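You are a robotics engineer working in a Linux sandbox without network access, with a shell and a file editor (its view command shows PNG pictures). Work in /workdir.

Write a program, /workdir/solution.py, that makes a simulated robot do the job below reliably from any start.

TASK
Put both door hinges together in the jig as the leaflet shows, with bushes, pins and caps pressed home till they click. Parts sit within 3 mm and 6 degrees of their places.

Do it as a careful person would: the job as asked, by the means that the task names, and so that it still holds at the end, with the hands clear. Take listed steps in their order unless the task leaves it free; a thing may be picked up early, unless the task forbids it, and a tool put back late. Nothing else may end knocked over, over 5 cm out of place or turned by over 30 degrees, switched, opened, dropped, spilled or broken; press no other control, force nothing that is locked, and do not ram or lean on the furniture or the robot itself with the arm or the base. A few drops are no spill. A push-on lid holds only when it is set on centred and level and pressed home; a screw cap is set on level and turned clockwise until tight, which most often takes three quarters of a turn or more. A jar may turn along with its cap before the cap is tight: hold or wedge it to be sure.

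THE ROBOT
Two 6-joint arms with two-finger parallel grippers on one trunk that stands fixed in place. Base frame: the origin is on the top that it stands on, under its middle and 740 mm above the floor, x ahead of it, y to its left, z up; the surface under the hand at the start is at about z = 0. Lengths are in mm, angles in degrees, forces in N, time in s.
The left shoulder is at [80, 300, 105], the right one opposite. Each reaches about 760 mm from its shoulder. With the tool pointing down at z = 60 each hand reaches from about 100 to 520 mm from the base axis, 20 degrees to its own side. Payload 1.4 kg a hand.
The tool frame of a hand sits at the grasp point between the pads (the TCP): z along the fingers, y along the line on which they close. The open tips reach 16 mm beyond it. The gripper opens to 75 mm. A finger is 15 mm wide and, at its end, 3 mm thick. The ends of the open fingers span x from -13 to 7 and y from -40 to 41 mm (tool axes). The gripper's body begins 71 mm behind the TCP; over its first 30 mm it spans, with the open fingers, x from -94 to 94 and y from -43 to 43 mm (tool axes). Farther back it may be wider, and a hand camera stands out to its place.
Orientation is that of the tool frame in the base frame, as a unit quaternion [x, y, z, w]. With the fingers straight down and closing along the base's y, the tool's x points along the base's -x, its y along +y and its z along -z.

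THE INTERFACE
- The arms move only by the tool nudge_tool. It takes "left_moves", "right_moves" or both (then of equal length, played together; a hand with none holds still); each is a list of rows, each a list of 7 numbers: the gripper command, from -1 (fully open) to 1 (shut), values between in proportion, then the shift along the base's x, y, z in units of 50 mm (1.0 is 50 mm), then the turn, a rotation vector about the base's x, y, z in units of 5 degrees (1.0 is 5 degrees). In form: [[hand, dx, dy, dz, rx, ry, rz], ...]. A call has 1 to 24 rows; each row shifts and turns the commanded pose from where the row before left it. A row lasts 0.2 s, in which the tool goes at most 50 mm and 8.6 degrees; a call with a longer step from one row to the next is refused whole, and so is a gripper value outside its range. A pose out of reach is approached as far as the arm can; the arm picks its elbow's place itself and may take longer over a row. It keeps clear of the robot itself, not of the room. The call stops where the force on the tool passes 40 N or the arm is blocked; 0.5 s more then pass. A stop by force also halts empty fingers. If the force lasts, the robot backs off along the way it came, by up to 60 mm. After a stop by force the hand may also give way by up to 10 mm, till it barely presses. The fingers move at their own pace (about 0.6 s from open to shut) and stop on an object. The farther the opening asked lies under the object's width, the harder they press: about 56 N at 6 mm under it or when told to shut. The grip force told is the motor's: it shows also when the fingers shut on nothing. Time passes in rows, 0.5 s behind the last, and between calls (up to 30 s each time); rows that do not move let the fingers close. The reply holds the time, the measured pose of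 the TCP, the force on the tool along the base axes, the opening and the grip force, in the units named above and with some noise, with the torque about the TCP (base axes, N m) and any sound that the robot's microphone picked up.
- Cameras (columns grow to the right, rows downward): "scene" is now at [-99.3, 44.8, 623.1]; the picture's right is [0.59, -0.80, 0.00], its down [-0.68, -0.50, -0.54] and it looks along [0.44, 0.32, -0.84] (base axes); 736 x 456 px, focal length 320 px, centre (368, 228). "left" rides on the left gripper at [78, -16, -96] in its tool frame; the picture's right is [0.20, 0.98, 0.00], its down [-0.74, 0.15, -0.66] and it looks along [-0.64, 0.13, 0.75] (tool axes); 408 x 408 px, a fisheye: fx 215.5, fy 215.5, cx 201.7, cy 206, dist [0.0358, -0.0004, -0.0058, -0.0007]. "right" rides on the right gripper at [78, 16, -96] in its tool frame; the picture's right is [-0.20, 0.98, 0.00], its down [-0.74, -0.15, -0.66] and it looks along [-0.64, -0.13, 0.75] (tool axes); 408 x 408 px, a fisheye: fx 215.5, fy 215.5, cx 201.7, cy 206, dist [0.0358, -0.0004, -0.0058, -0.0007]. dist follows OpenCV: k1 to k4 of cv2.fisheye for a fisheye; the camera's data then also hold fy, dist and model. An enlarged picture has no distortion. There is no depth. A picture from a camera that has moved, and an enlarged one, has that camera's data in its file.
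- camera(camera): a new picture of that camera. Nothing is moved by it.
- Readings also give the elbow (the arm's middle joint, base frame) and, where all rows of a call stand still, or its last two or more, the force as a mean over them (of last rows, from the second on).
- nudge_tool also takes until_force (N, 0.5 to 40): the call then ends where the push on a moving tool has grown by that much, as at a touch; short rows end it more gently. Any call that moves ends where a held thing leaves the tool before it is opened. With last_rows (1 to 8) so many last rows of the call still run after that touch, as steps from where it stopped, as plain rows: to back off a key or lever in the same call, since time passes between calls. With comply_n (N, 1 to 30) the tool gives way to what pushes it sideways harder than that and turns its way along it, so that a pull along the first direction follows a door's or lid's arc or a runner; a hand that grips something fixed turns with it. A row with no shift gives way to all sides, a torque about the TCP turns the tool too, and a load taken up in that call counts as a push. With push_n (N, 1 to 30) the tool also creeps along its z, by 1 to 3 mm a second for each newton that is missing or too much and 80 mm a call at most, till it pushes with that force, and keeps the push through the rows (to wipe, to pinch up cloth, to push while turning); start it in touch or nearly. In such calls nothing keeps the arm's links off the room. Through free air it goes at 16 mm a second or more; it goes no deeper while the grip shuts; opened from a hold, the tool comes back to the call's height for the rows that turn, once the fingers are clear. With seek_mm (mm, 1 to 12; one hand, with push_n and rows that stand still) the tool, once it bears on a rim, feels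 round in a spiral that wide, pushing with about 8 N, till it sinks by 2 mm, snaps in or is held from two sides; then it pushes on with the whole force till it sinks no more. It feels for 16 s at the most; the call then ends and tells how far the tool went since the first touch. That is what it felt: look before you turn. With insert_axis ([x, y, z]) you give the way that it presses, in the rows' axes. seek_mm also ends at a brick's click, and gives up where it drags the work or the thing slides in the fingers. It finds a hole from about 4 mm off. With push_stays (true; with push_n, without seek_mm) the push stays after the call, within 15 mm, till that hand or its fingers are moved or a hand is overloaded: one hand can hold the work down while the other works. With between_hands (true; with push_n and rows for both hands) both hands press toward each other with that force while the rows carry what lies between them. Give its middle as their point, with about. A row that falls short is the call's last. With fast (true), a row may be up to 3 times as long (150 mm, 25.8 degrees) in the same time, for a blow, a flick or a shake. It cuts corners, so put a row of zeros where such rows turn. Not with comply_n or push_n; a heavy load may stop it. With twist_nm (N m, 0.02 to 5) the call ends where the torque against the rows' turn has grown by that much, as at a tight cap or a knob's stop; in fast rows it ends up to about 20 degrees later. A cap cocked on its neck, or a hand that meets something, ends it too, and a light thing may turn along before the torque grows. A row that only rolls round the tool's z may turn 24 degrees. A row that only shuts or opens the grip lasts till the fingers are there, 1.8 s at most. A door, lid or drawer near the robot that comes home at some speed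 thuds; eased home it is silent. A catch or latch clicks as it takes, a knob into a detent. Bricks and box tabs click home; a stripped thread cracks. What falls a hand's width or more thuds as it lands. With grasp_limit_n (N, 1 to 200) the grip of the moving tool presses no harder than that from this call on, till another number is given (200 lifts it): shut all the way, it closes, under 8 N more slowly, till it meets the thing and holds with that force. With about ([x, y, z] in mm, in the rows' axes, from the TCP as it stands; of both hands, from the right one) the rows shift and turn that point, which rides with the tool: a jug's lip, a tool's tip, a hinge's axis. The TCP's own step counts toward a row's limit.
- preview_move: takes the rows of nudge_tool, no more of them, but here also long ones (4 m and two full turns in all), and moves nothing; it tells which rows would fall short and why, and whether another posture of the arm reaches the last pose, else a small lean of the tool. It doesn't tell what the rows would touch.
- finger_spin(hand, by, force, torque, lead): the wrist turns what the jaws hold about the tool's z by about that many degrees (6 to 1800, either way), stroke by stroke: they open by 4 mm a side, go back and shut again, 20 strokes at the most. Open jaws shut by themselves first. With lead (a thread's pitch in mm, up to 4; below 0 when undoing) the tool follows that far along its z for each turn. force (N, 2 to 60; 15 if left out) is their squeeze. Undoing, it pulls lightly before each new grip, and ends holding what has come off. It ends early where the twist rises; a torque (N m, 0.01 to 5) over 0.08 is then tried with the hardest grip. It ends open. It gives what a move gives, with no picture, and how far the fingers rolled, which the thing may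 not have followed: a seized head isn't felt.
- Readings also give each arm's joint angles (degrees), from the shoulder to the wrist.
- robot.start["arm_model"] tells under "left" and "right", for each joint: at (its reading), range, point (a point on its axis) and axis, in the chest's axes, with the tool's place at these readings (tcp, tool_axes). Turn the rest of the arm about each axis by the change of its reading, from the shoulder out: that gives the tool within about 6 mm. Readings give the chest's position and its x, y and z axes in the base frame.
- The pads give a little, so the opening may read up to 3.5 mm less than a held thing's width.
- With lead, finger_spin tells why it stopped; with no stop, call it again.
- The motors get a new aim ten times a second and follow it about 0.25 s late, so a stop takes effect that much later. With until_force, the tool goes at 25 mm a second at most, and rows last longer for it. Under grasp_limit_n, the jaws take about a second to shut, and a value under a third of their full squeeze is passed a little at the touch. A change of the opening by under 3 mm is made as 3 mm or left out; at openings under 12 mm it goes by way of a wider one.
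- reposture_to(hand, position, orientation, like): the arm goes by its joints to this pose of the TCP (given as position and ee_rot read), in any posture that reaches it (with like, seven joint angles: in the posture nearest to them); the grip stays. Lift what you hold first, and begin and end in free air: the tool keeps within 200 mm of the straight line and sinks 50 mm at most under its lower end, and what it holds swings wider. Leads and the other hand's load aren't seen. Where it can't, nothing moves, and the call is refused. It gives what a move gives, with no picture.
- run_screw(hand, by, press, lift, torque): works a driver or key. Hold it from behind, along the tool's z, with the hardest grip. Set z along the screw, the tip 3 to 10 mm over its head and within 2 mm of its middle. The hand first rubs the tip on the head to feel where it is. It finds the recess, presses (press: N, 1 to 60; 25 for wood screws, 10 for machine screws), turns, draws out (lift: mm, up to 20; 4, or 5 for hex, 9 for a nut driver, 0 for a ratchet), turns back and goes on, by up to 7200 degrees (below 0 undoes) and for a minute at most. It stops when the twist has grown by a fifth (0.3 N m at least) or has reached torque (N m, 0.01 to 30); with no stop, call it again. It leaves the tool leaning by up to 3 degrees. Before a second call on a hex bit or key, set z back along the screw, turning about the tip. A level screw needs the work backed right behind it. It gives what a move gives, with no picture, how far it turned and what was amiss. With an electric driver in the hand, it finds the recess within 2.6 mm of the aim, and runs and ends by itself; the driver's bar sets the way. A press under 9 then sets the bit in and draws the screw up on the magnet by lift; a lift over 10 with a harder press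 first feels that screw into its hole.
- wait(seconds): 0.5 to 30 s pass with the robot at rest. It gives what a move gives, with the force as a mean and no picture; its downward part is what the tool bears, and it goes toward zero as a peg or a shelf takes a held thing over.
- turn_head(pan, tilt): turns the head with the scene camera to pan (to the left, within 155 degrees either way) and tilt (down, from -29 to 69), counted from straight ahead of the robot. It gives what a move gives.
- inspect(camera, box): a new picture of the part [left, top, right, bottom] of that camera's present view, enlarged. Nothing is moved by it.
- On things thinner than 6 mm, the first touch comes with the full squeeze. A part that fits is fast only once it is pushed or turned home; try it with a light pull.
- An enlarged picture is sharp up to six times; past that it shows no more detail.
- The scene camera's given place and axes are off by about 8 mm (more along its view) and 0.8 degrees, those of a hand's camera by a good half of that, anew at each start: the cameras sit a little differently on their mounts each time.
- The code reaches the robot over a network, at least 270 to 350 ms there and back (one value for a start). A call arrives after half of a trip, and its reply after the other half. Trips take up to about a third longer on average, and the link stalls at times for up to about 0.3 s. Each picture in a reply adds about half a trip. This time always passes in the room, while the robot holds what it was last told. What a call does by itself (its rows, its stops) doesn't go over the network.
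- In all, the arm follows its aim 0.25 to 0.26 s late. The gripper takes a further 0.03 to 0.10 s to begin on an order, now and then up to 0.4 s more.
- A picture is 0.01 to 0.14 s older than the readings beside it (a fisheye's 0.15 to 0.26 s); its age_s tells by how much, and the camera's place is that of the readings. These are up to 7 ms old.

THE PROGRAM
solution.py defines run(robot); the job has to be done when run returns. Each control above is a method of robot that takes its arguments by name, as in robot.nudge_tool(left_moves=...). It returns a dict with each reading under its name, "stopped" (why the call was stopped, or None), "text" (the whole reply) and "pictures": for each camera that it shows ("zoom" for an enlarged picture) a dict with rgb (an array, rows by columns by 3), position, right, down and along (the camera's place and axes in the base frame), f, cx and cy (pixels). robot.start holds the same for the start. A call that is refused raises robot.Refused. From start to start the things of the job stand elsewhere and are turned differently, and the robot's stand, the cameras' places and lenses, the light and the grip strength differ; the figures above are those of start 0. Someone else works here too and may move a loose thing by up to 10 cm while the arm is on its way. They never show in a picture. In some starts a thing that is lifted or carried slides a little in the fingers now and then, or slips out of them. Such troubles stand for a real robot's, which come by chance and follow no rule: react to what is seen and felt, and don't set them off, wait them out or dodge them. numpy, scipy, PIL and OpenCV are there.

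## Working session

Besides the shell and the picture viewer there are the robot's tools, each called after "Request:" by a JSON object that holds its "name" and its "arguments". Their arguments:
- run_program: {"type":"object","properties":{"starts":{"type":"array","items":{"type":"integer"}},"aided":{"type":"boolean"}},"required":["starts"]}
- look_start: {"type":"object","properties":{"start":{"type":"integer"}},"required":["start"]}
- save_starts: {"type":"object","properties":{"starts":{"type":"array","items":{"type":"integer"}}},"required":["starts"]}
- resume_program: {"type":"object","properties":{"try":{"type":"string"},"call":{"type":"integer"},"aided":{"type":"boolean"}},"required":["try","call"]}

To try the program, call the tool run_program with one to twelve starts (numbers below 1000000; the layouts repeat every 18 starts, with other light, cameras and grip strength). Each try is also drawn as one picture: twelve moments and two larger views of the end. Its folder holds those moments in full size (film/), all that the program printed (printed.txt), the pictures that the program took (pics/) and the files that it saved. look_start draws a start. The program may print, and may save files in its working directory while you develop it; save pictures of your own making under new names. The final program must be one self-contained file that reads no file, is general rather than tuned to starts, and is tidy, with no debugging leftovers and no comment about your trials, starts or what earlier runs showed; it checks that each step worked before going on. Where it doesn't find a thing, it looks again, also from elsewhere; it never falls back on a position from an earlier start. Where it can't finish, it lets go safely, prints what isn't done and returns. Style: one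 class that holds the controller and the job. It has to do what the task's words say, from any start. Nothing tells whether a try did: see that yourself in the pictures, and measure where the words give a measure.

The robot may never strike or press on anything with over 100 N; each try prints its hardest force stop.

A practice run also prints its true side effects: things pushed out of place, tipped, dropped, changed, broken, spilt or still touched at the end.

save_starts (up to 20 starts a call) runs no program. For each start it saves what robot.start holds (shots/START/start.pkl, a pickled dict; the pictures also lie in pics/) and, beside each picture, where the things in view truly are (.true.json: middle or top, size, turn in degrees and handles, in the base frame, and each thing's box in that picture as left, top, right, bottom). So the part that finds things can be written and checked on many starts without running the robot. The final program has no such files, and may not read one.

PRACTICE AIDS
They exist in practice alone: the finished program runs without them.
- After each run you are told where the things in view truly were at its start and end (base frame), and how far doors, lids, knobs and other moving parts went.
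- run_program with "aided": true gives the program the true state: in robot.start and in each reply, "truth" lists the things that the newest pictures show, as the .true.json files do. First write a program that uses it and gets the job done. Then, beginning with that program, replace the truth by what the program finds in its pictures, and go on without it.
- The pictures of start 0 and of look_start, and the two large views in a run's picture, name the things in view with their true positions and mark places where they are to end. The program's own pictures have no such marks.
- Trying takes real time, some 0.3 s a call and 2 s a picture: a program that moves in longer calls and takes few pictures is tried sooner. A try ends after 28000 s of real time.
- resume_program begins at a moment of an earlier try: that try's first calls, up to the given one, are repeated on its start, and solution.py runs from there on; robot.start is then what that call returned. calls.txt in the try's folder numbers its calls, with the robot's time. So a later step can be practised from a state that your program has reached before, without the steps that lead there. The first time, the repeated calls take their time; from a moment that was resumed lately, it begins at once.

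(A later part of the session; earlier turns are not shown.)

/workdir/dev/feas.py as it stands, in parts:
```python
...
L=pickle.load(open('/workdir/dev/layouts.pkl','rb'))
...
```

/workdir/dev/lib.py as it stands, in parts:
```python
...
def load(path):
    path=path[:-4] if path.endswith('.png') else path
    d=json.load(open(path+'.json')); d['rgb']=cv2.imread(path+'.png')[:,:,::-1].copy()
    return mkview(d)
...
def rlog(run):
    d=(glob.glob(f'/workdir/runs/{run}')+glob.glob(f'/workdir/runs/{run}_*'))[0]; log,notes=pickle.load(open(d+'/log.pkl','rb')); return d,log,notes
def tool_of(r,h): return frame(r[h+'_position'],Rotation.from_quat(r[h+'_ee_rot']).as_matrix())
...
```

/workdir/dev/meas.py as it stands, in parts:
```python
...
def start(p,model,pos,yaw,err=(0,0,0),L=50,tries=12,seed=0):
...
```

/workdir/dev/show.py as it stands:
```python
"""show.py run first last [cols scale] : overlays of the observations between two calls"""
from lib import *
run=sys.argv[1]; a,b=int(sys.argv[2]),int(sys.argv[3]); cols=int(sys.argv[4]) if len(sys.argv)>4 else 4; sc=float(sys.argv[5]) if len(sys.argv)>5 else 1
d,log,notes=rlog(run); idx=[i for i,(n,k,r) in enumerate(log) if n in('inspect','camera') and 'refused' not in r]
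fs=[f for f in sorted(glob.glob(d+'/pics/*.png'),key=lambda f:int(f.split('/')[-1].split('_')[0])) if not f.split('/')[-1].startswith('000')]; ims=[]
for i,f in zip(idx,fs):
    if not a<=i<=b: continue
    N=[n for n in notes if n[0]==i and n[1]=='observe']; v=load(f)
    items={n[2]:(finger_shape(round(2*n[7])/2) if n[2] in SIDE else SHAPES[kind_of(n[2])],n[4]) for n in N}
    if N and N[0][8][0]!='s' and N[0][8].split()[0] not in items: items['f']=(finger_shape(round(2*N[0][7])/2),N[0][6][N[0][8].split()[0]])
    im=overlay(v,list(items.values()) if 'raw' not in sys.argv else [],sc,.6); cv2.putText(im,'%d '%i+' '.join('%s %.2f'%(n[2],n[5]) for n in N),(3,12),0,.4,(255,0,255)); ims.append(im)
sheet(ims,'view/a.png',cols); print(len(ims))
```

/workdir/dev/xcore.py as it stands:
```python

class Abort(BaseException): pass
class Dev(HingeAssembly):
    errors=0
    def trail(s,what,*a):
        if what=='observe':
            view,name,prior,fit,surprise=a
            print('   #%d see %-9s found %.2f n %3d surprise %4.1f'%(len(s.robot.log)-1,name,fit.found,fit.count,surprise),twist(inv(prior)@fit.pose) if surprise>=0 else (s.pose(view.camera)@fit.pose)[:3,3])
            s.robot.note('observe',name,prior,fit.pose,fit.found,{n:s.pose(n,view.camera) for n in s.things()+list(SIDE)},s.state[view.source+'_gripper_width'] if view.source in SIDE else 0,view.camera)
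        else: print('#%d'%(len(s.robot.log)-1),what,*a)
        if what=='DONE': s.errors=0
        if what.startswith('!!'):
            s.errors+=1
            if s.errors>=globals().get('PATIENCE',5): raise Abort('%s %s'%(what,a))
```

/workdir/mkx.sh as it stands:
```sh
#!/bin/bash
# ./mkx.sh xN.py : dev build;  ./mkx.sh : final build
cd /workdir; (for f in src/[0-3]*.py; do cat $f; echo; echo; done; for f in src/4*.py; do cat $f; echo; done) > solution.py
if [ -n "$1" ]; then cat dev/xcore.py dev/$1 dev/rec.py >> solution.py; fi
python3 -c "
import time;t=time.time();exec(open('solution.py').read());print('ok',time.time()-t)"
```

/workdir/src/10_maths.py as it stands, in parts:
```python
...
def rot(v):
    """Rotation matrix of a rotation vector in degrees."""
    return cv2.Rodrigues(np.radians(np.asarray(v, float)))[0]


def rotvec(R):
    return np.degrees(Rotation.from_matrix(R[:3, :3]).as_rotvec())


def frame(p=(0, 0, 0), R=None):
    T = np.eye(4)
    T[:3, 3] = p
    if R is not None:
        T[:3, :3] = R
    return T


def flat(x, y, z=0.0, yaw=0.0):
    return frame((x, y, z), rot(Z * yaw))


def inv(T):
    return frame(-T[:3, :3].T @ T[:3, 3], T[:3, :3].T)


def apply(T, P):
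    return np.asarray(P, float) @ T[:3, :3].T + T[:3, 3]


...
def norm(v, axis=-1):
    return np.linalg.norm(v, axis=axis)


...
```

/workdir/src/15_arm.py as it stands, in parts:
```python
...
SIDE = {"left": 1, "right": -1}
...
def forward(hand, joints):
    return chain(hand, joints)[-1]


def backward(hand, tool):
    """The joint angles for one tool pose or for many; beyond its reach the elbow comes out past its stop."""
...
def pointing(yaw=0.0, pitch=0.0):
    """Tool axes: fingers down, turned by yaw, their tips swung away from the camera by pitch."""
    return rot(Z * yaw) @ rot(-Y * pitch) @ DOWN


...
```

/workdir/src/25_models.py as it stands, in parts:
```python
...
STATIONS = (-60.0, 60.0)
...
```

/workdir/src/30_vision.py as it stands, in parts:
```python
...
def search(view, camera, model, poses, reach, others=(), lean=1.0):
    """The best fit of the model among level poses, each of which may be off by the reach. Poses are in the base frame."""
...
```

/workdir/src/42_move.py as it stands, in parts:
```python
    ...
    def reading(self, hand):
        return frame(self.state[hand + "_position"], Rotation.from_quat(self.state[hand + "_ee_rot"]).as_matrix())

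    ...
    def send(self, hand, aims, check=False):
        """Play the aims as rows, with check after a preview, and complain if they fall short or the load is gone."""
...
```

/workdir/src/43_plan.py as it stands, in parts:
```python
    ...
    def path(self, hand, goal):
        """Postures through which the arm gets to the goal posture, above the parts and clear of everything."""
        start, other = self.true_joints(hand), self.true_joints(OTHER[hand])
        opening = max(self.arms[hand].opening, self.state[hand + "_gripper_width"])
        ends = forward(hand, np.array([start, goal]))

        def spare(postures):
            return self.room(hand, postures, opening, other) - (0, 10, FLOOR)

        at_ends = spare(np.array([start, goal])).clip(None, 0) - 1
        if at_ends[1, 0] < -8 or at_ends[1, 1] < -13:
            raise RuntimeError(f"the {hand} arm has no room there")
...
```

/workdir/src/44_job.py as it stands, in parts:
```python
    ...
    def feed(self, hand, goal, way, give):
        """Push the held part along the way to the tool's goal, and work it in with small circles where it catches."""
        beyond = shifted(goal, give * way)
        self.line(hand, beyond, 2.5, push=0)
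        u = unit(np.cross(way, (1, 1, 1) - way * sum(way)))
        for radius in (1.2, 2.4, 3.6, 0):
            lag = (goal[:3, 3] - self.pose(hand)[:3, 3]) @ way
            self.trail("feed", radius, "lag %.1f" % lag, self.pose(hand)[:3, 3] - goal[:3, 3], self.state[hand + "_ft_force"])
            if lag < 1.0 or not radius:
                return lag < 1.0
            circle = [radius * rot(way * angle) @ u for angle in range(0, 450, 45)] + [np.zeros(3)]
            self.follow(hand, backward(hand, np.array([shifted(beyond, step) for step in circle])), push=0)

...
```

```bash
cd /workdir/dev; python3 why.py 023_start10 | cut -c1-260 | head -20; python3 why.py 023_start4 | cut -c1-260 | head; sed -n '/^#176 DONE/,/^#205/p' ../runs/023_start10/log.txt | grep -v settle | cut -c1-150 | head -30; cat why.py prev.py | cut -c1-260
```

```text
023_start10 37 right 4 w 30 row 4 (row 4: the arm would meet the robot's body; short by 4.0 mm and 0.0 degrees)
   aim [ 54. 157.  34.] [ 92.  33.  -7.  47. -14.  51.] ([(np.float64(57.5), 'mast0', (6, 86, 19, -112, 15), [-48.0, 90.0, 107.0]), (np.float64(63.6), 'mast1', (6, 86, 19, -112, 15), [-48.0, 90.0, 107.0])], 57.5)
   got [ 52. 158.  47.] [ 92.  32.  -9.  48. -15.  51.] ([(np.float64(58.2), 'mast0', (6, 86, 19, -112, 15), [-51.0, 91.0, 118.0]), (np.float64(66.8), 'mast2', (6, 86, 19, -112, 15), [-51.0, 91.0, 118.0])], 58.2)
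023_start10 200 right 6 w 0 row 6 (row 6: the arm would meet the robot's body; short by 3.0 mm and 1.0 degrees)
   aim [  74. -174.   72.] [ 80. -36.  50.  65.  -6.  37.] ([(np.float64(122.0), 'mast2', (6, -70, 33, -86, 15), [90.0, -118.0, 171.0]), (np.float64(125.7), 'mast1', (6, 0, 1, 12, 7), [75.0, -171.0, 60.0])], 27.9)
   got [  69. -139.   78.] [ 80. -36.  50.  58.  -3.  39.] ([(np.float64(93.7), 'mast1', (6, 0, 1, 12, 7), [70.0, -135.0, 66.0]), (np.float64(108.7), 'mast2', (6, -40, 33, -86, 15), [68.0, -116.0, 175.0])], 47.0)
023_start10 201 right 2 w 0 row 1 (row 1: the arm would meet the robot's body; short by 8.0 mm and 1.0 degrees)
   aim [  70. -143.   85.] [ 80. -37.  48.  60.  -4.  39.] ([(np.float64(100.4), 'mast1', (6, 0, 1, 12, 7), [71.0, -139.0, 74.0]), (np.float64(112.5), 'mast2', (6, -40, 33, -86, 15), [68.0, -119.0, 183.0])], 48.4)
   got [  69. -139.   78.] [ 80. -36.  50.  58.  -3.  40.] ([(np.float64(93.6), 'mast1', (6, 0, 1, 12, 7), [70.0, -135.0, 66.0]), (np.float64(108.4), 'mast2', (6, -40, 33, -86, 15), [68.0, -116.0, 175.0])], 47.1)
023_start10 202 right 2 w 0 row 1 (row 1: the arm would meet the robot's body; short by 9.0 mm and 1.0 degrees)
   aim [  70. -143.   85.] [ 80. -36.  48.  61.  -4.  39.] ([(np.float64(100.2), 'mast1', (6, 0, 1, 12, 7), [70.0, -139.0, 74.0]), (np.float64(112.2), 'mast2', (6, -40, 33, -86, 15), [67.0, -119.0, 183.0])], 48.6)
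   got [  69. -139.   78.] [ 80. -36.  50.  58.  -3.  39.] ([(np.float64(93.6), 'mast1', (6, 0, 1, 12, 7), [70.0, -135.0, 66.0]), (np.float64(108.5), 'mast2', (6, -40, 33, -86, 15), [68.0, -116.0, 175.0])], 47.2)
023_start4 327 right 11 w 0 row 2 (row 2: the arm would meet the robot's body; short by 3.0 mm and 1.0 degrees)
   aim [ 134. -214.   52.] [ 56. -43.  57.  65. -16.  54.] ([(np.float64(151.5), 'mast1', (6, 86, 19, -112, 15), [15.0, -194.0, 129.0]), (np.float64(160.1), 'mast2', (6, 86, 19, -112, 15), [15.0, -194.0, 129.0])], -1.8)
   got [ 130. -214.   59.] [ 56. -43.  56.  67. -16.  54.] ([(np.float64(156.3), 'mast1', (6, 86, 19, -112, 15), [12.0, -195.0, 138.0]), (np.float64(160.5), 'mast2', (6, 86, 19, -112, 15), [12.0, -195.0, 138.0])], 1.0)
#176 DONE bush 1 266.8
#176 pick fork 0 right 8.049747452265285 30 [ 7.85 -7.85 89.75]
#177 !! fork 0 the right arm would meet the robot
#178 pick fork 0 right 8.194394293059295 30 [ 7.85 -7.85 89.75]
   #183 see fork 0    found 0.85 n 309 surprise 11.8 [-3.76  4.5   2.77  0.52  0.76 -0.35]
   #185 see fork 0    found 0.82 n 300 surprise  5.8 [-1.12 -0.36  1.98  0.12  0.28 -0.11]
   #185 see right     found 0.86 n 165 surprise  5.4 [ 0.96  0.22 -0.61  0.12  0.08  0.1 ]
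#188 gripped 29.6 [ 0.37 -0.32  0.79  0.19 -0.27  0.16]
   #191 see fork 0    found 0.82 n 262 surprise  5.9 [ 0.21 -0.63  1.36  0.18  0.14  0.29]
   #194 see jig       found 0.83 n 253 surprise  4.2 [ 0.89  2.03  0.12  0.21 -0.1   0.01]
   #194 see fork 0    found 0.79 n 262 surprise  1.0 [-0.03 -0.53  0.45 -0.04 -0.01  0.1 ]
#194 off seat [ -2.34 -32.31  51.12] 0.20365111382559248 in hand [-17.95  -0.2   49.61   7.49   7.68  89.49]
   #199 see jig       found 0.57 n 225 surprise 20.5 [ 0.3  -4.9  -1.17 -0.76 -0.02  0.05]
   #199 see fork 0    found 0.21 n 262 surprise 35.7 [-0.48 -2.61  0.72 -0.63 -0.37 -0.01]
   #199 see fork 0    found 0.23 n 246 surprise 25.8 [-0.08  0.7   7.39 -8.56 -0.11 -0.66]
   #199 see fork 0    found 0.32 n 235 surprise 30.6 [  0.2   -8.02   1.71 -24.62  -1.11  -1.79]
#199 !! unseen fork 0 [True]
#199 off seat [-23.83 -11.46  18.4 ] 6.51467480026969 in hand [-17.98  -0.2   49.62   7.49   7.67  89.49]
#200 !! fork 0 the right arm was stopped: out of reach
#201 !! fork 0 the right arm was stopped: out of reach
#202 !! fork 0 the right arm was stopped: out of reach
!! GAVE UP !! ('fork 0', RuntimeError('the right arm was stopped: out of reach'))
!! done 4
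from lib import *
def parts(hand,joints,opening):
    frames, balls = chain(hand, joints), arm_balls(hand, opening); P, radius = place_balls(frames, balls), balls[:, 4]; out=[]
    for n,(a,b,r) in enumerate(MAST):
        g=rod_distance(P,a,b)-r-radius; k=g.argmin(); out.append((round(g[k],1),'mast%d'%n,tuple(balls[k].astype(int).tolist()),P[k].round().tolist()))
    return sorted(out)[:2],round(float(own_room(hand,joints,opening)),1)
for run in sys.argv[1:]:
  d,log,notes=rlog(run); aim={h:tool_of(log[0][2],h) for h in SIDE}
  for i,(n,k,r) in enumerate(log):
    if n!='nudge_tool' or 'refused' in r: continue
    h='left' if 'left_moves' in k else 'right'; A=[]
    for row in k[h+'_moves']: aim[h]=frame(aim[h][:3,3]+50*np.array(row[1:4]),rot(5*np.array(row[4:]))@aim[h][:3,:3]); A.append(aim[h])
    short=[v for x,v in r.items() if 'reach' in x]
    if short:
        j=int(short[0].split()[1].strip(','))-1; w=37.5*(1-row[0]); print(run,i,h,len(A),'w %.0f'%w,short[0])
        print('   aim',A[j][:3,3].round(),backward(h,A[j]).round(),parts(h,backward(h,A[j]),w)); T=tool_of(r,h); print('   got',T[:3,3].round(),backward(h,T).round(),parts(h,backward(h,T),w)); aim[h]=T
    if r['stopped']: aim={h:tool_of(r,h) for h in SIDE}
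import sys; sys.path.insert(0,'/workdir')
from kin import *
import pickle,re
np.set_printoptions(precision=0,suppress=True,linewidth=170)
D=pickle.load(open('/workdir/runs/011_start13/prev.pkl','rb'))
B=[]
for n,(g,poses,t) in enumerate(D):
    m=re.search(r"\(row (\d+): ([^;]*); short by ([\d.]+) mm and ([\d.]+)",t)
    if not m: B.append((n,g,None,poses)); continue
    i=int(m[1])-1
    if 'meet' not in m[2] or i<(1 if n<300 else 4) or float(m[4])>1: B.append((n,g,'other '+m[2]+m[1],poses)); continue
    p,R=poses[i]; d=poses[i-1][0]-p; p=p+d/np.linalg.norm(d)*float(m[3])
    B.append((n,g,(p,R),poses))
if __name__=='__main__':
    import collections
    print(collections.Counter(b[2][:30] if isinstance(b[2],str) else b[2] is None for b in B))
    rows=[]
    for n,g,b,poses in B[:300]:
        if isinstance(b,tuple):
            p,R=b; e=Rotation.from_matrix(R@DOWN.T).as_euler('ZYX',degrees=True)
            rows.append((g,e[0],-e[1],e[2],p[2],p[0]-60))
    rows=np.array(rows)
    r=rows[(abs(rows[:,2])<.1)&(abs(rows[:,3])<.1)]
    print(r[np.argsort(r[:,1])][:,[0,1,4,5]].T)
    r=rows[(rows[:,2]<-10)&(abs(rows[:,3])<.1)]
    print(r[np.argsort(r[:,1])][:,[0,1,2,4,5]].T)
```

```bash
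cd /workdir/dev; cat > calls.py <<'E'
from lib import *
np.set_printoptions(precision=1,suppress=True,linewidth=200)
d,log,notes=rlog(sys.argv[1]); aim={h:tool_of(log[0][2],h) for h in SIDE}
for i,(n,k,r) in enumerate(log[:int(sys.argv[3])+1]):
    if n!='nudge_tool' or 'refused' in r:
        if i>=int(sys.argv[2]) and n!='inspect': print(i,n,(r.get('refused') or r['text'])[:200].replace('\n',' '))
        continue
    h='left' if 'left_moves' in k else 'right'
    for row in k[h+'_moves']: aim[h]=frame(aim[h][:3,3]+50*np.array(row[1:4]),rot(5*np.array(row[4:]))@aim[h][:3,:3])
    T=tool_of(r,h); short=[v for x,v in r.items() if 'reach' in x]
    if i>=int(sys.argv[2]): print(i,h[0],len(k[h+'_moves']),'aim',aim[h][:3,3],'got',T[:3,3],'q',backward(h,T).round(),'dq',backward(h,aim[h])-backward(h,T),'F',r[h+'_ft_force'],'w',r[h+'_gripper_width'],r['stopped'] or '',short and short[0][:70] or '',r.get('heard') or '')
    if short: aim[h]=T
    if r['stopped']: aim={h:tool_of(r,h) for h in SIDE}
E
python3 calls.py 023_start10 192 202; python3 show.py 023_start10 190 200 3 1; grep settle ../runs/023_start10/log.txt | tail -4
```

```text
192 preview_move every row is in reach
193 r 13 aim [  74.3 -160.9  118.7] got [  72.7 -162.9  110.7] q [ 81. -35.  41.  71.  -6.  39.] dq [-0.7 -1.  -1.3  0.5  0.3 -0.7] F [-0.3, 0.3, 0.2] w 29.6   
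195 r 9 aim [  75.2 -160.8   76.1] got [  77.4 -144.    78.6] q [ 80. -36.  50.  59.  -6.  37.] dq [-0.  -0.1  0.1  3.9 -0.3  0.2] F [-1.7, 3.3, 5.1] w 29.6   
196 r 5 aim [  74.6 -166.4   73.8] got [  71.5 -140.9   77.8] q [ 80. -36.  50.  58.  -4.  39.] dq [-0.2 -0.1  0.2  5.6 -2.1 -1. ] F [0.5, 3.9, 4.1] w 29.6   
197 r 5 aim [  75.2 -168.6   72.9] got [  70.4 -139.9   77.4] q [ 80. -36.  50.  58.  -4.  40.] dq [ 0.1 -0.1  0.2  6.1 -2.9 -2.1] F [-1.4, 4.8, 3.8] w 29.6   
198 r 6 aim [  75.5 -170.3   72.1] got [  69.3 -139.8   76.9] q [ 81. -36.  50.  58.  -4.  40.] dq [-0.4 -0.3  0.3  6.3 -3.  -2.3] F [-0.4, 5.4, 5.3] w 29.6   
200 r 6 aim [  73.8 -173.9   71.6] got [  69.2 -138.9   77.5] q [ 80. -36.  50.  58.  -3.  39.] dq [-0.1 -0.1  0.3  7.4 -3.  -2.2] F [-1.8, 5.6, 4.7] w 29.6  row 6 (row 6: the arm would meet the robot's body; short by 3.0 mm and 
201 r 2 aim [  69.9 -143.2   93.1] got [  68.9 -138.9   77.5] q [ 80. -36.  50.  58.  -3.  40.] dq [ 0.   0.1 -3.7  4.6 -0.5 -0.3] F [-0.5, 4.7, 2.8] w 29.6  row 1 (row 1: the arm would meet the robot's body; short by 8.0 mm and 
202 r 2 aim [  69.6 -143.2   93. ] got [  69.  -138.9   77.5] q [ 80. -36.  50.  58.  -3.  39.] dq [ 0.1  0.1 -3.8  4.6 -0.5 -0.2] F [-0.6, 4.9, 4.1] w 29.6  row 1 (row 1: the arm would meet the robot's body; short by 9.0 mm and 
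3
#195 settle [ 3.2  19.75  8.07]
#196 settle [-1.53 22.85  7.36]
#197 settle [-3.29 23.95  6.9 ]
#198 settle [-3.58 24.    6.46]
```

View /workdir/runs/023_start10/film.png

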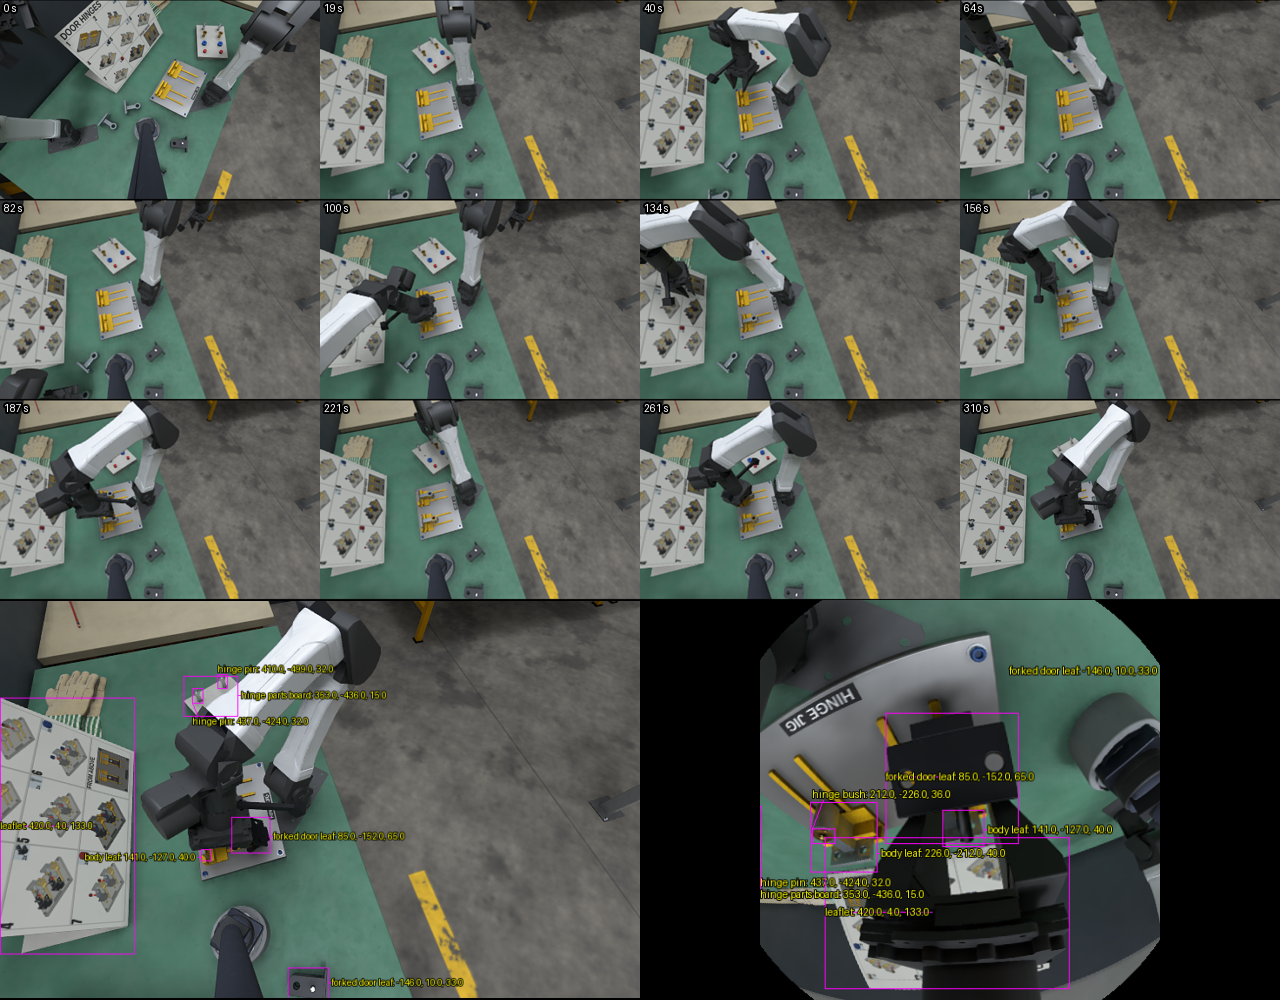

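View /workdir/view/a.png

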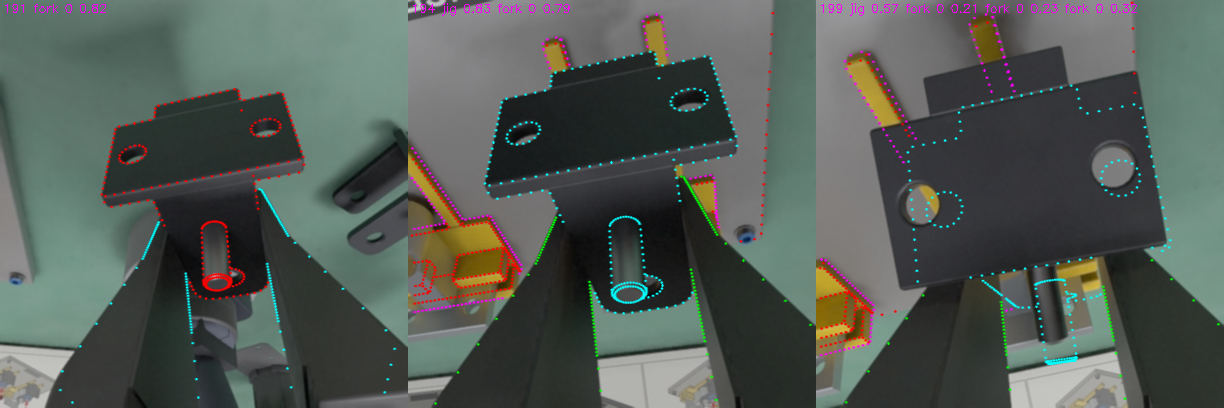

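```bash
cd /workdir; ls runs/023_start10/film; cat runs/023_start10/printed.txt | tail -20 | cut -c1-400; sed -n 194,203p runs/023_start10/calls.txt | cut -c1-250; cd dev; python3 -c "
from lib import *
d,log,n=rlog('023_start10'); print(log[195][2]['text']); print(log[198][2]['text'])"
```

```text
00_0s.png
01_19s.png
02_40s.png
03_64s.png
04_82s.png
05_100s.png
06_134s.png
07_156s.png
08_187s.png
09_221s.png
10_261s.png
11_310s.png
!! GAVE UP !! ('fork 0', RuntimeError('the right arm was stopped: out of reach'))
!! done 4
real 266 s, cpu 40 s, 203 calls
194 295.2 s inspect
195 298.4 s nudge_tool
196 300.2 s nudge_tool
197 302.1 s nudge_tool
198 304.3 s nudge_tool
199 304.7 s inspect
200 307.6 s nudge_tool
201 308.7 s nudge_tool
202 309.8 s nudge_tool
clock: 298.4
left_position: [-111.3, 201.7, 153.7]
left_ee_rot: [0.96, 0.279, -0.014, -0.014]
left_ft_force: [0.4, -0.9, 0.2]
left_moment: [0.01, -0.01, -0.04]
left_gripper_width: 23.6
left_grip_force: 0.1
left_joint angles: [148.4, -7.5, 0.0, 104.9, 81.4, 88.0, 0.8]
left_elbow: [72.1, 307.9, 367.1]
right_position: [77.4, -144.0, 78.6]
right_ee_rot: [-0.352, 0.922, 0.107, 0.123]
right_ft_force: [-1.7, 3.3, 5.1]
right_moment: [-0.22, 0.05, -0.02]
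right_gripper_width: 29.6
right_grip_force: 55.6
right_joint angles: [80.2, -36.4, 0.0, 139.6, 58.9, 95.8, 37.4]
right_elbow: [37.1, -434.9, 318.1]
right joints allow a turn about the tool's z of: [70.0, -30.0]
chest position: [-0.0, -0.1, 105.0]
chest axes: [[1.0, 0.0, 0.0], [0.0, 1.0, 0.0], [0.0, 0.0, 1.0]]
head pan, tilt: [-61.2, 63.9]
clock: 304.3
left_position: [-111.3, 201.7, 153.7]
left_ee_rot: [0.96, 0.279, -0.014, -0.014]
left_ft_force: [-0.3, 0.0, 0.3]
left_moment: [0.06, -0.03, 0.01]
left_gripper_width: 23.6
left_grip_force: 0.2
left_joint angles: [148.4, -7.5, 0.0, 104.9, 81.4, 88.0, 0.8]
left_elbow: [72.1, 307.9, 367.1]
right_position: [69.3, -139.8, 76.9]
right_ee_rot: [-0.341, 0.927, 0.118, 0.105]
right_ft_force: [-0.4, 5.4, 5.3]
right_moment: [-0.2, 0.19, -0.1]
right_gripper_width: 29.6
right_grip_force: 55.8
right_joint angles: [80.6, -35.8, 0.0, 140.0, 58.0, 93.7, 39.5]
right_elbow: [38.0, -433.0, 318.9]
right joints allow a turn about the tool's z of: [0.0, -20.0]
chest position: [-0.0, -0.1, 105.0]
chest axes: [[1.0, 0.0, 0.0], [0.0, 1.0, 0.0], [0.0, 0.0, 1.0]]
head pan, tilt: [-61.2, 63.9]
```

```bash
cd /workdir; cat > dev/x6.py <<'E'
WATCHDOG=200
def main(robot):
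    import re
    def show(tag,r):
        print('!!' if 0 else '',tag,r['right_position'],r['right_joint angles'],r['right_ft_force'],r['right_moment'],r['stopped'],[v for k,v in r.items() if 'reach' in k or 'allow' in k])
    show('start',robot.start)
    print(robot.start.get('arm_model',{}).get('right'))
    for d in ((1,0,0),(-1,0,0),(0,1,0),(0,-1,0),(0,0,1),(0,0,-1)):
        t=robot.preview_move(right_moves=[[1,*(0.1*np.array(d)).tolist(),0,0,0]]*16)['text']
        print(d,t[:150].replace('\n',' '))
    for k in range(9):
        show('down',robot.nudge_tool(right_moves=[[1,0,0,-.09,0,0,0]]))
E
./mkx.sh x6.py
```

```text
ok 0.8621199131011963
```

Request:
{"name": "resume_program", "arguments": {"try": "023_start10", "call": 193}}

```text
start 10: the program ran to its end; ended at 307 s after 15 calls; force stops 0; side effects: dh door0 is still touched; picture: runs/024_start10/film.png
truly, at the start (base frame, mm): body leaf middle [114.0, 33.0, 22.0], turned -6.0 degrees; forked door leaf middle [-84.0, -102.0, 33.0], turned -20.0 degrees; stop roller middle [316.0, -465.0, 28.0], turned 160.0 degrees; body leaf middle [70.0, 140.0, 22.0], turned -48.0 degrees; forked door leaf middle [-146.0, 10.0, 33.0], turned -67.0 degrees; stop roller middle [343.0, -390.0, 28.0], turned 160.0 degrees; hinge bush middle [363.0, -482.0, 36.0], turned 160.0 degrees; hinge pin middle [410.0, -499.0, 32.0], turned 160.0 degrees; roller cap middle [269.0, -448.0, 29.0], turned 160.0 degrees; hinge bush middle [390.0, -407.0, 36.0], turned 160.0 degrees; hinge pin middle [437.0, -424.0, 32.0], turned 160.0 degrees; roller cap middle [296.0, -373.0, 29.0], turned 160.0 degrees; hinge parts board middle [353.0, -436.0, 15.0], turned -20.0 degrees; leaflet middle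 [420.0, 4.0, 133.0], turned -47.0 degrees
truly, at the end (base frame, mm): body leaf middle [226.0, -212.0, 40.0], turned -45.0 degrees; forked door leaf middle [87.0, -157.0, 68.0], turned -44.0 degrees; body leaf middle [141.0, -127.0, 40.0], turned -45.0 degrees; forked door leaf middle [-146.0, 10.0, 33.0], turned -67.0 degrees; hinge bush middle [212.0, -226.0, 36.0], turned -75.0 degrees; hinge pin middle [410.0, -499.0, 32.0], turned 160.0 degrees; hinge bush middle [127.0, -141.0, 36.0], turned -146.0 degrees; hinge pin middle [437.0, -424.0, 32.0], turned 160.0 degrees; leaflet middle [420.0, 4.0, 133.0], turned -47.0 degrees; hinge parts board middle [353.0, -436.0, 15.0], turned -20.0 degrees
real 5 s, cpu 1 s, 16 calls
```

```bash
cd /workdir; cut -c1-260 runs/024_start10/log.txt; python3 -c "
import pickle;d=pickle.load(open('shots/10/start.pkl','rb'));print([(j['range']) for j in d['arm_model']['right']['joints']] if 'joints' in d['arm_model']['right'] else d['arm_model']['right'])"
```

```text
 start [72.5, -162.9, 110.8] [81.0, -35.1, 0.0, 131.1, 71.4, 96.3, 38.7] [-0.6, 2.0, -1.2] [0.0, 0.0, -0.04] None [[80.0, -170.0]]
{'at': [-58.76, 1.55, 0.0, 103.12, 75.03, 90.34, -58.85], 'range': [[-148.0, 173.0], [-88.0, 118.0], [0.0, 0.0], [2.0, 175.0], [-88.0, 88.0], [2.0, 178.0], [-118.0, 118.0]], 'point': [[60.0, -300.0, -40.9], [70.4, -317.1, 0.0], [70.4, -317.1, 0.0], [74.1, -323
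(1, 0, 0) every row is in reach
(-1, 0, 0) every row is in reach
(0, 1, 0) every row is in reach
(0, -1, 0) right hand would fall short: row 11, 12, 13, 14, 15, 16 (row 11: the arm would meet the robot's body; short by 4.0 mm and 0.0 degrees; no clear postur
(0, 0, 1) every row is in reach
(0, 0, -1) right hand would fall short: row 16 (row 16: the arm would meet the robot's body; short by 4.0 mm and 0.0 degrees; no clear posture reaches the last p
 down [73.2, -163.6, 106.4] [80.8, -35.3, 0.0, 132.3, 70.5, 96.3, 38.5] [-1.2, 0.5, -1.2] [-0.01, -0.01, -0.02] None [[80.0, -170.0]]
 down [73.3, -163.0, 102.3] [80.8, -35.3, 0.0, 133.2, 69.5, 96.3, 38.5] [-1.2, 1.0, 1.4] [-0.03, 0.0, -0.04] None [[80.0, -40.0]]
 down [73.0, -163.5, 102.5] [80.8, -36.1, 0.0, 133.5, 69.4, 96.4, 38.6] [-1.2, 1.3, 5.5] [-0.2, 0.03, -0.03] None [[80.0, -40.0]]
 down [73.3, -163.5, 102.2] [80.6, -36.2, 0.0, 133.6, 69.3, 96.2, 38.4] [0.5, 0.3, 10.1] [-0.33, 0.08, 0.0] None [[80.0, -40.0]]
 down [74.0, -161.4, 100.2] [80.6, -36.7, 0.0, 134.3, 68.2, 96.3, 38.2] [0.7, 0.2, 13.5] [-0.4, 0.09, -0.02] None [[80.0, -40.0]]
 down [75.2, -158.8, 97.5] [80.4, -36.7, 0.0, 135.1, 66.9, 96.4, 38.0] [-0.7, 1.4, 11.9] [-0.38, 0.06, 0.0] None [[80.0, -30.0]]
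 down [75.9, -152.4, 89.9] [80.3, -36.8, 0.0, 137.0, 63.5, 96.0, 37.4] [1.5, 0.8, 6.2] [-0.31, 0.07, 0.05] None [[70.0, -30.0]]
 down [76.3, -148.0, 85.1] [80.2, -36.9, 0.0, 138.3, 61.2, 95.8, 37.6] [-0.5, 2.2, 5.0] [-0.18, -0.01, -0.01] None [[70.0, -30.0]]
 down [73.0, -142.9, 81.5] [80.2, -36.8, 0.0, 139.3, 59.3, 94.5, 38.1] [-0.3, 3.4, 6.3] [-0.21, 0.08, 0.01] None [[70.0, -30.0]]
{'at': [-58.76, 1.55, 0.0, 103.12, 75.03, 90.34, -58.85], 'range': [[-148.0, 173.0], [-88.0, 118.0], [0.0, 0.0], [2.0, 175.0], [-88.0, 88.0], [2.0, 178.0], [-118.0, 118.0]], 'point': [[60.0, -300.0, -40.9], [70.4, -317.1, 0.0], [70.4, -317.1, 0.0], [74.1, -323.2, 263.9], [204.9, -538.8, 259.9], [225.6, -572.9, 186.1], [205.0, -539.4, 150.6]], 'axis': [[0.0, 0.0, 1.0], [0.855, 0.5186, 0.0], [0.0, 0.0, 0.0], [0.855, 0.5186, 0.0], [0.855, 0.5186, 0.0], [-0.5186, 0.855, -0.0053], [-0.0023, -0.0076, -1.0]], 'slides': [False, False, False, False, False, False, False], 'tcp': [160.7, -540.5, 19.7], 'tool_axes': [[-1.0, -0.0015, 0.0023], [-0.0016, 1.0, -0.0075], [-0.0023, -0.0076, -1.0]]}
```

```bash
cd /workdir; cat > dev/x6.py <<'E'
WATCHDOG=400
def main(robot):
    d=Dev(robot); 
    # right arm out of the way
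    a=d.reading('right'); 
    q=backward('right',a); Q=[q+(np.array([-80,20,-10,60,0,0])-q)*t for t in np.linspace(0,1,20)[1:]]
    d.send('right',[forward('right',x) for x in Q])
    q=backward('left',d.reading('left')); g=backward('left',frame((200,-120,150),pointing(-70,40)))
    d.arms['left'].opening=0
    d.send('left',[forward('left',q+(g-q)*t) for t in np.linspace(0,1,20)[1:]])
    T=d.arms['left'].aim; res={}
    for y in range(-280,-129,15):
        row=[]
        for x in range(60,151,15):
            R=pointing(np.degrees(np.arctan2(y-300,x-60)),35); tip=np.array([x,y,130.]); p=tip-R@(0,0,16)
            rows=[[1,*((p-T[:3,3])/50),*(rotvec(R@T[:3,:3].T)/5)]]+[[1,0,0,-.12,0,0,0]]*22
            t=robot.preview_move(left_moves=[[float(v) for v in r] for r in rows])['text']
            m=re.search(r"\(row (\d+): ([^;]*); short by ([\d.]+) mm",t)
            row.append('   -' if not m else '%4.0f%s'%(130-6*(int(m[1])-1)+float(m[3]),'' if 'body' in m[2] else '?'))
        print(y,' '.join(row))
E
./mkx.sh x6.py; cd dev; python3 calls.py 023_start6 195 200 | cut -c1-260
```

```text
ok 0.8244576454162598
195 r 1 aim [ -93.3 -107.6   51.8] got [ -92.5 -108.3   48.7] q [124.  -8.  39.  58.  -8. 108.] dq [ 0.4 -0.7 -0.1  0.1 -0.4  0.5] F [-1.0, 0.7, 0.3] w 29.6   
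196 r 4 aim [ -94.6 -107.6   78.9] got [ -90.9 -111.5   69.4] q [124.  -9.  35.  64.  -8. 108.] dq [-0.  -1.  -1.2  0.3  0.4  0.3] F [0.8, -0.8, -2.9] w 29.6   
197 r 6 aim [ -92.6 -111.4  128. ] got [ -88.6 -113.7  118.6] q [124. -11.  25.  76.  -8. 108.] dq [ 0.2 -0.6 -1.5  0.5  0.5  0.2] F [-0.1, -0.2, -3.8] w 29.6   
199 preview_move every row is in reach
200 r 24 aim [ 233.9 -253.6  128.7] got [ -55.9 -115.4  136.6] q [115. -20.  28.  69.  -4.  66.] dq [-92.3  -0.1   1.3   2.7   3.  -93.3] F [0.0, 0.0, -1.4] w 0.0 stopped in row 7 (right hand): the held thing left the tool; the commanded pose is now the measur
```

Request:
{"name": "run_program", "arguments": {"starts": [0]}}

```text
start 0: the program ran to its end; ended at 34 s after 79 calls; force stops 0; side effects: none; picture: runs/025_start0/film.png
truly, at the start (base frame, mm): body leaf middle [82.0, 121.0, 22.0], turned 122.0 degrees; forked door leaf middle [346.0, 115.0, 33.0], turned 62.0 degrees; stop roller middle [347.0, 545.0, 28.0], turned -89.0 degrees; body leaf middle [136.0, -45.0, 22.0], turned 84.0 degrees; forked door leaf middle [344.0, -7.0, 33.0], turned 61.0 degrees; stop roller middle [267.0, 543.0, 28.0], turned -89.0 degrees; hinge bush middle [346.0, 595.0, 36.0], turned -89.0 degrees; hinge pin middle [345.0, 645.0, 32.0], turned -89.0 degrees; roller cap middle [349.0, 495.0, 29.0], turned -89.0 degrees; hinge bush middle [266.0, 593.0, 36.0], turned -89.0 degrees; hinge pin middle [265.0, 643.0, 32.0], turned -89.0 degrees; roller cap middle [269.0, 493.0, 29.0], turned -89.0 degrees; hinge parts board middle [307.0, 569.0, 15.0], turned 91.0 degrees
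truly, at the end (base frame, mm): body leaf middle [82.0, 121.0, 22.0], turned 122.0 degrees; forked door leaf middle [346.0, 115.0, 33.0], turned 62.0 degrees; stop roller middle [347.0, 545.0, 28.0], turned -89.0 degrees; body leaf middle [136.0, -45.0, 22.0], turned 84.0 degrees; forked door leaf middle [344.0, -7.0, 33.0], turned 61.0 degrees; stop roller middle [267.0, 543.0, 28.0], turned -89.0 degrees; hinge bush middle [346.0, 595.0, 36.0], turned -89.0 degrees; hinge pin middle [345.0, 645.0, 32.0], turned -89.0 degrees; roller cap middle [349.0, 495.0, 29.0], turned -89.0 degrees; hinge bush middle [266.0, 593.0, 36.0], turned -89.0 degrees; hinge pin middle [265.0, 643.0, 32.0], turned -89.0 degrees; roller cap middle [269.0, 493.0, 29.0], turned -89.0 degrees; scrap tray middle [180.0, -730.0, 15.0], turned 87.0 degrees; leaflet middle [-139.0, -1050.0, 133.0], turned 90.0 degrees
real 12 s, cpu 1 s, 80 calls
```

```bash
cd /workdir; cat runs/025_start0/log.txt | cut -c1-200; cd dev; python3 -c "
from lib import *
d,log,n=rlog('025_start0')
for i in (3,4,5,20,40,70): print(log[i][2]['text'][:300])
d,log,n=rlog('023_start6'); print(log[200][2]['stopped'],log[200][2].get('heard'))"
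```

```text
-280  137?  135?  134?  135?  136?  138?  139?
-265   82?   77?   80?   60?   29?    8?    -
-250   69   66   62   59   25    -    -
-235   62   62   62   63   10    -    -
-220   62   62   63   59    -    -    -
-205   62   63   63   29    -    -    -
-190   60   59   52    -    -    -    -
-175    6    2    -    -    -    -    -
-160   45    5    -    -    -    -    -
-145   47    8    3    -    -    -    -
-130   48    8    5    -    -    -    -
left hand would fall short: row 1, 2, 3, 4, 5, 6, 7, 8, 9, 10, 11, 12, 13, 14, 15, 16, 17, 18, 19, 20, 21, 22, 23 (row 1: the arm would meet the other arm; short by 7.0 mm and 1.0 degrees; no clear posture reaches the last pose from here)
left hand would fall short: row 1, 2, 3, 4, 5, 6, 7, 8, 9, 10, 11, 12, 13, 14, 15, 16, 17, 18, 19, 20, 21, 22, 23 (row 1: the arm can't take that pose from this posture; short by 5.0 mm and 0.0 degrees; no clear posture reaches the last pose from here)
left hand would fall short: row 1, 3, 4, 5, 6, 7, 8, 9, 10, 11, 12, 13, 14, 15, 16, 17, 18, 19, 20, 21, 22, 23 (row 1: the arm can't take that pose from this posture; short by 4.0 mm and 0.0 degrees; no clear posture reaches the last pose from here)
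left hand would fall short: row 14, 15, 16, 17, 18, 19, 20, 21, 22, 23 (row 14: the arm would meet the robot's body; short by 7.0 mm and 0.0 degrees; no clear posture reaches the last pose from here)
left hand would fall short: row 13, 14, 15, 16, 17, 18, 19, 20, 21, 22, 23 (row 13: the arm would meet the robot's body; short by 5.0 mm and 0.0 degrees; no clear posture reaches the last pose from here)
every row is in reach
stopped in row 7 (right hand): the held thing left the tool; the commanded pose is now the measured one None
```

```bash
cd /workdir; cat > dev/x6.py <<'E'
WATCHDOG=400
def main(robot):
    d=Dev(robot); 
    a=d.reading('right'); 
    q=backward('right',a); Q=[q+(np.array([-80,20,-10,60,0,0])-q)*t for t in np.linspace(0,1,20)[1:]]
    d.send('right',[forward('right',x) for x in Q])
    q=backward('left',d.reading('left')); g=backward('left',frame((200,-120,150),pointing(-70,40)))
    d.arms['left'].opening=0
    d.send('left',[forward('left',q+(g-q)*t) for t in np.linspace(0,1,20)[1:]])
    T=d.arms['left'].aim
    def probe(tip,R,way,n=20,step=2):
        p=np.array(tip,float)-R@(0,0,16); way=np.array(way,float)
        rows=[[1,*((p+Z*90-T[:3,3])/50),*(rotvec(R@T[:3,:3].T)/5)],[1,0,0,-1.8,0,0,0]]+[[1,*(way*step/50),0,0,0]]*n
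        t=robot.preview_move(left_moves=[[float(v) for v in r] for r in rows])['text']
        m=re.search(r"\(row (\d+): ([^;]*); short by ([\d.]+) mm",t)
        print(tip,way,m and (m[1],m[2],tip+way*(step*(int(m[1])-2)-float(m[3]))))
    for z in (25,45):
        for y in (-215,-240): probe((125,y,z),pointing(-130,35),-X)
        for x in (60,85): probe((x,-170,z),pointing(-90,45),-Y)
    probe((60,-220,85),pointing(-90,40),-Z); probe((80,-220,85),pointing(-90,40),-Z)
    for x in range(92,116,3): probe((x,-225,80),pointing(-110,35),-Z)
    for y in range(-204,-180,3): probe((70,y,80),pointing(-90,40),-Z)
    for z in (25,45,80): probe((0,115,z),pointing(-100,10),-Y,22,4)
E
./mkx.sh x6.py; cd dev; python3 -c "
from feas import *
for s in range(18):
    J=flat(*L[s]['jig'][:2],0,L[s]['jig'][2]); B=np.array([(x,g*y,0) for g in(1,-1) for x in np.arange(22,99,4) for y in np.arange(200,401,5)]); P=apply(inv(J),B)
    print(s,L[s]['jig'],[round(float(norm(np.maximum(np.abs(P[:,:2]-(x,-19))-(29,48),0)).min())) for x in STATIONS], apply(inv(J),[0,0,0])[:2].round())
"
```

```text
ok 0.8960351943969727
0 (np.int64(218), np.int64(287), 87) [86, 93] [-298.  203.]
1 (np.int64(176), np.int64(-40), 270) [151, 72] [ -40. -176.]
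2 (np.int64(236), np.int64(293), 87) [104, 111] [-305.  220.]
3 (np.int64(143), np.int64(-199), 315) [0, 20] [-242.   40.]
4 (np.int64(191), np.int64(-154), 267) [85, 21] [-144. -199.]
5 (np.int64(242), np.int64(302), 87) [110, 117] [-314.  226.]
6 (np.int64(209), np.int64(-184), 315) [23, 86] [-278.  -18.]
7 (np.int64(206), np.int64(311), 90) [79, 79] [-311.  206.]
8 (np.int64(113), np.int64(-199), 273) [28, 0] [-205. -102.]
9 (np.int64(224), np.int64(302), 87) [92, 99] [-313.  208.]
10 (np.int64(161), np.int64(-187), 315) [0, 38] [-246.   18.]
11 (np.int64(218), np.int64(296), 87) [86, 93] [-307.  202.]
12 (np.int64(122), np.int64(185), 273) [0, 47] [ 178. -132.]
13 (np.int64(239), np.int64(-253), 90) [112, 112] [253. 239.]
14 (np.int64(224), np.int64(302), 93) [99, 92] [-290.  239.]
15 (np.int64(179), np.int64(-151), 267) [85, 9] [-141. -187.]
16 (np.int64(215), np.int64(311), 93) [90, 83] [-299.  231.]
17 (np.int64(233), np.int64(-181), 315) [42, 110] [-293.  -37.]
```

Request:
{"name": "run_program", "arguments": {"starts": [0]}}

```text
start 0: the program ran to its end; ended at 18 s after 31 calls; force stops 0; side effects: none; picture: runs/026_start0/film.png
truly, at the start (base frame, mm): body leaf middle [82.0, 121.0, 22.0], turned 122.0 degrees; forked door leaf middle [346.0, 115.0, 33.0], turned 62.0 degrees; stop roller middle [347.0, 545.0, 28.0], turned -89.0 degrees; body leaf middle [136.0, -45.0, 22.0], turned 84.0 degrees; forked door leaf middle [344.0, -7.0, 33.0], turned 61.0 degrees; stop roller middle [267.0, 543.0, 28.0], turned -89.0 degrees; hinge bush middle [346.0, 595.0, 36.0], turned -89.0 degrees; hinge pin middle [345.0, 645.0, 32.0], turned -89.0 degrees; roller cap middle [349.0, 495.0, 29.0], turned -89.0 degrees; hinge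 bush middle [266.0, 593.0, 36.0], turned -89.0 degrees; hinge pin middle [265.0, 643.0, 32.0], turned -89.0 degrees; roller cap middle [269.0, 493.0, 29.0], turned -89.0 degrees; hinge parts board middle [307.0, 569.0, 15.0], turned 91.0 degrees
truly, at the end (base frame, mm): body leaf middle [82.0, 121.0, 22.0], turned 122.0 degrees; forked door leaf middle [346.0, 115.0, 33.0], turned 62.0 degrees; stop roller middle [347.0, 545.0, 28.0], turned -89.0 degrees; body leaf middle [136.0, -45.0, 22.0], turned 84.0 degrees; forked door leaf middle [344.0, -7.0, 33.0], turned 61.0 degrees; stop roller middle [267.0, 543.0, 28.0], turned -89.0 degrees; hinge bush middle [346.0, 595.0, 36.0], turned -89.0 degrees; hinge pin middle [345.0, 645.0, 32.0], turned -89.0 degrees; roller cap middle [349.0, 495.0, 29.0], turned -89.0 degrees; hinge bush middle [266.0, 593.0, 36.0], turned -89.0 degrees; hinge pin middle [265.0, 643.0, 32.0], turned -89.0 degrees; roller cap middle [269.0, 493.0, 29.0], turned -89.0 degrees; scrap tray middle [180.0, -730.0, 15.0], turned 87.0 degrees; leaflet middle [-139.0, -1050.0, 133.0], turned 90.0 degrees
real 7 s, cpu 1 s, 32 calls
```

```bash
cd /workdir; cat runs/026_start0/log.txt | sed "s/the arm would meet the//; s/array//" | cut -c1-130
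```

```text
(125, -215, 25) [-1. -0. -0.] ('11', " robot's body", ([ 112., -215.,   25.]))
(125, -240, 25) [-1. -0. -0.] ('10', " robot's body", ([ 112., -240.,   25.]))
(60, -170, 25) [-0. -1. -0.] ('2', " robot's body", ([  60., -123.,   25.]))
(85, -170, 25) [-0. -1. -0.] ('13', " robot's body", ([  85., -188.,   25.]))
(125, -215, 45) [-1. -0. -0.] ('12', " robot's body", ([ 109., -215.,   45.]))
(125, -240, 45) [-1. -0. -0.] ('1', "the arm can't take that pose from this posture", ([ 134., -240.,   45.]))
(60, -170, 45) [-0. -1. -0.] ('2', " robot's body", ([  60., -143.,   45.]))
(85, -170, 45) [-0. -1. -0.] ('12', " robot's body", ([  85., -186.,   45.]))
(60, -220, 85) [-0. -0. -1.] ('15', " robot's body", ([  60., -220.,   63.]))
(80, -220, 85) [-0. -0. -1.] ('15', " robot's body", ([  80., -220.,   63.]))
(92, -225, 80) [-0. -0. -1.] ('13', " robot's body", ([  92., -225.,   63.]))
(95, -225, 80) [-0. -0. -1.] ('13', " robot's body", ([  95., -225.,   63.]))
(98, -225, 80) [-0. -0. -1.] ('13', " robot's body", ([  98., -225.,   63.]))
(101, -225, 80) [-0. -0. -1.] ('13', " robot's body", ([ 101., -225.,   62.]))
(104, -225, 80) [-0. -0. -1.] ('14', " robot's body", ([ 104., -225.,   59.]))
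(107, -225, 80) [-0. -0. -1.] ('16', " robot's body", ([ 107., -225.,   55.]))
(110, -225, 80) [-0. -0. -1.] None
(113, -225, 80) [-0. -0. -1.] None
(70, -204, 80) [-0. -0. -1.] ('13', " robot's body", ([  70., -204.,   63.]))
(70, -201, 80) [-0. -0. -1.] ('13', " robot's body", ([  70., -201.,   63.]))
(70, -198, 80) [-0. -0. -1.] ('13', " robot's body", ([  70., -198.,   63.]))
(70, -195, 80) [-0. -0. -1.] ('12', " robot's body", ([  70., -195.,   63.]))
(70, -192, 80) [-0. -0. -1.] ('13', " robot's body", ([  70., -192.,   62.]))
(70, -189, 80) [-0. -0. -1.] ('14', " robot's body", ([  70., -189.,   59.]))
(70, -186, 80) [-0. -0. -1.] ('16', " robot's body", ([  70., -186.,   57.]))
(70, -183, 80) [-0. -0. -1.] ('17', " robot's body", ([  70., -183.,   54.]))
(0, 115, 25) [-0. -1. -0.] ('2', " robot's body", ([  0., 162.,  25.]))
(0, 115, 45) [-0. -1. -0.] ('2', " robot's body", ([  0., 143.,  45.]))
(0, 115, 80) [-0. -1. -0.] ('4', " robot's body", ([  0., 113.,  80.]))
```

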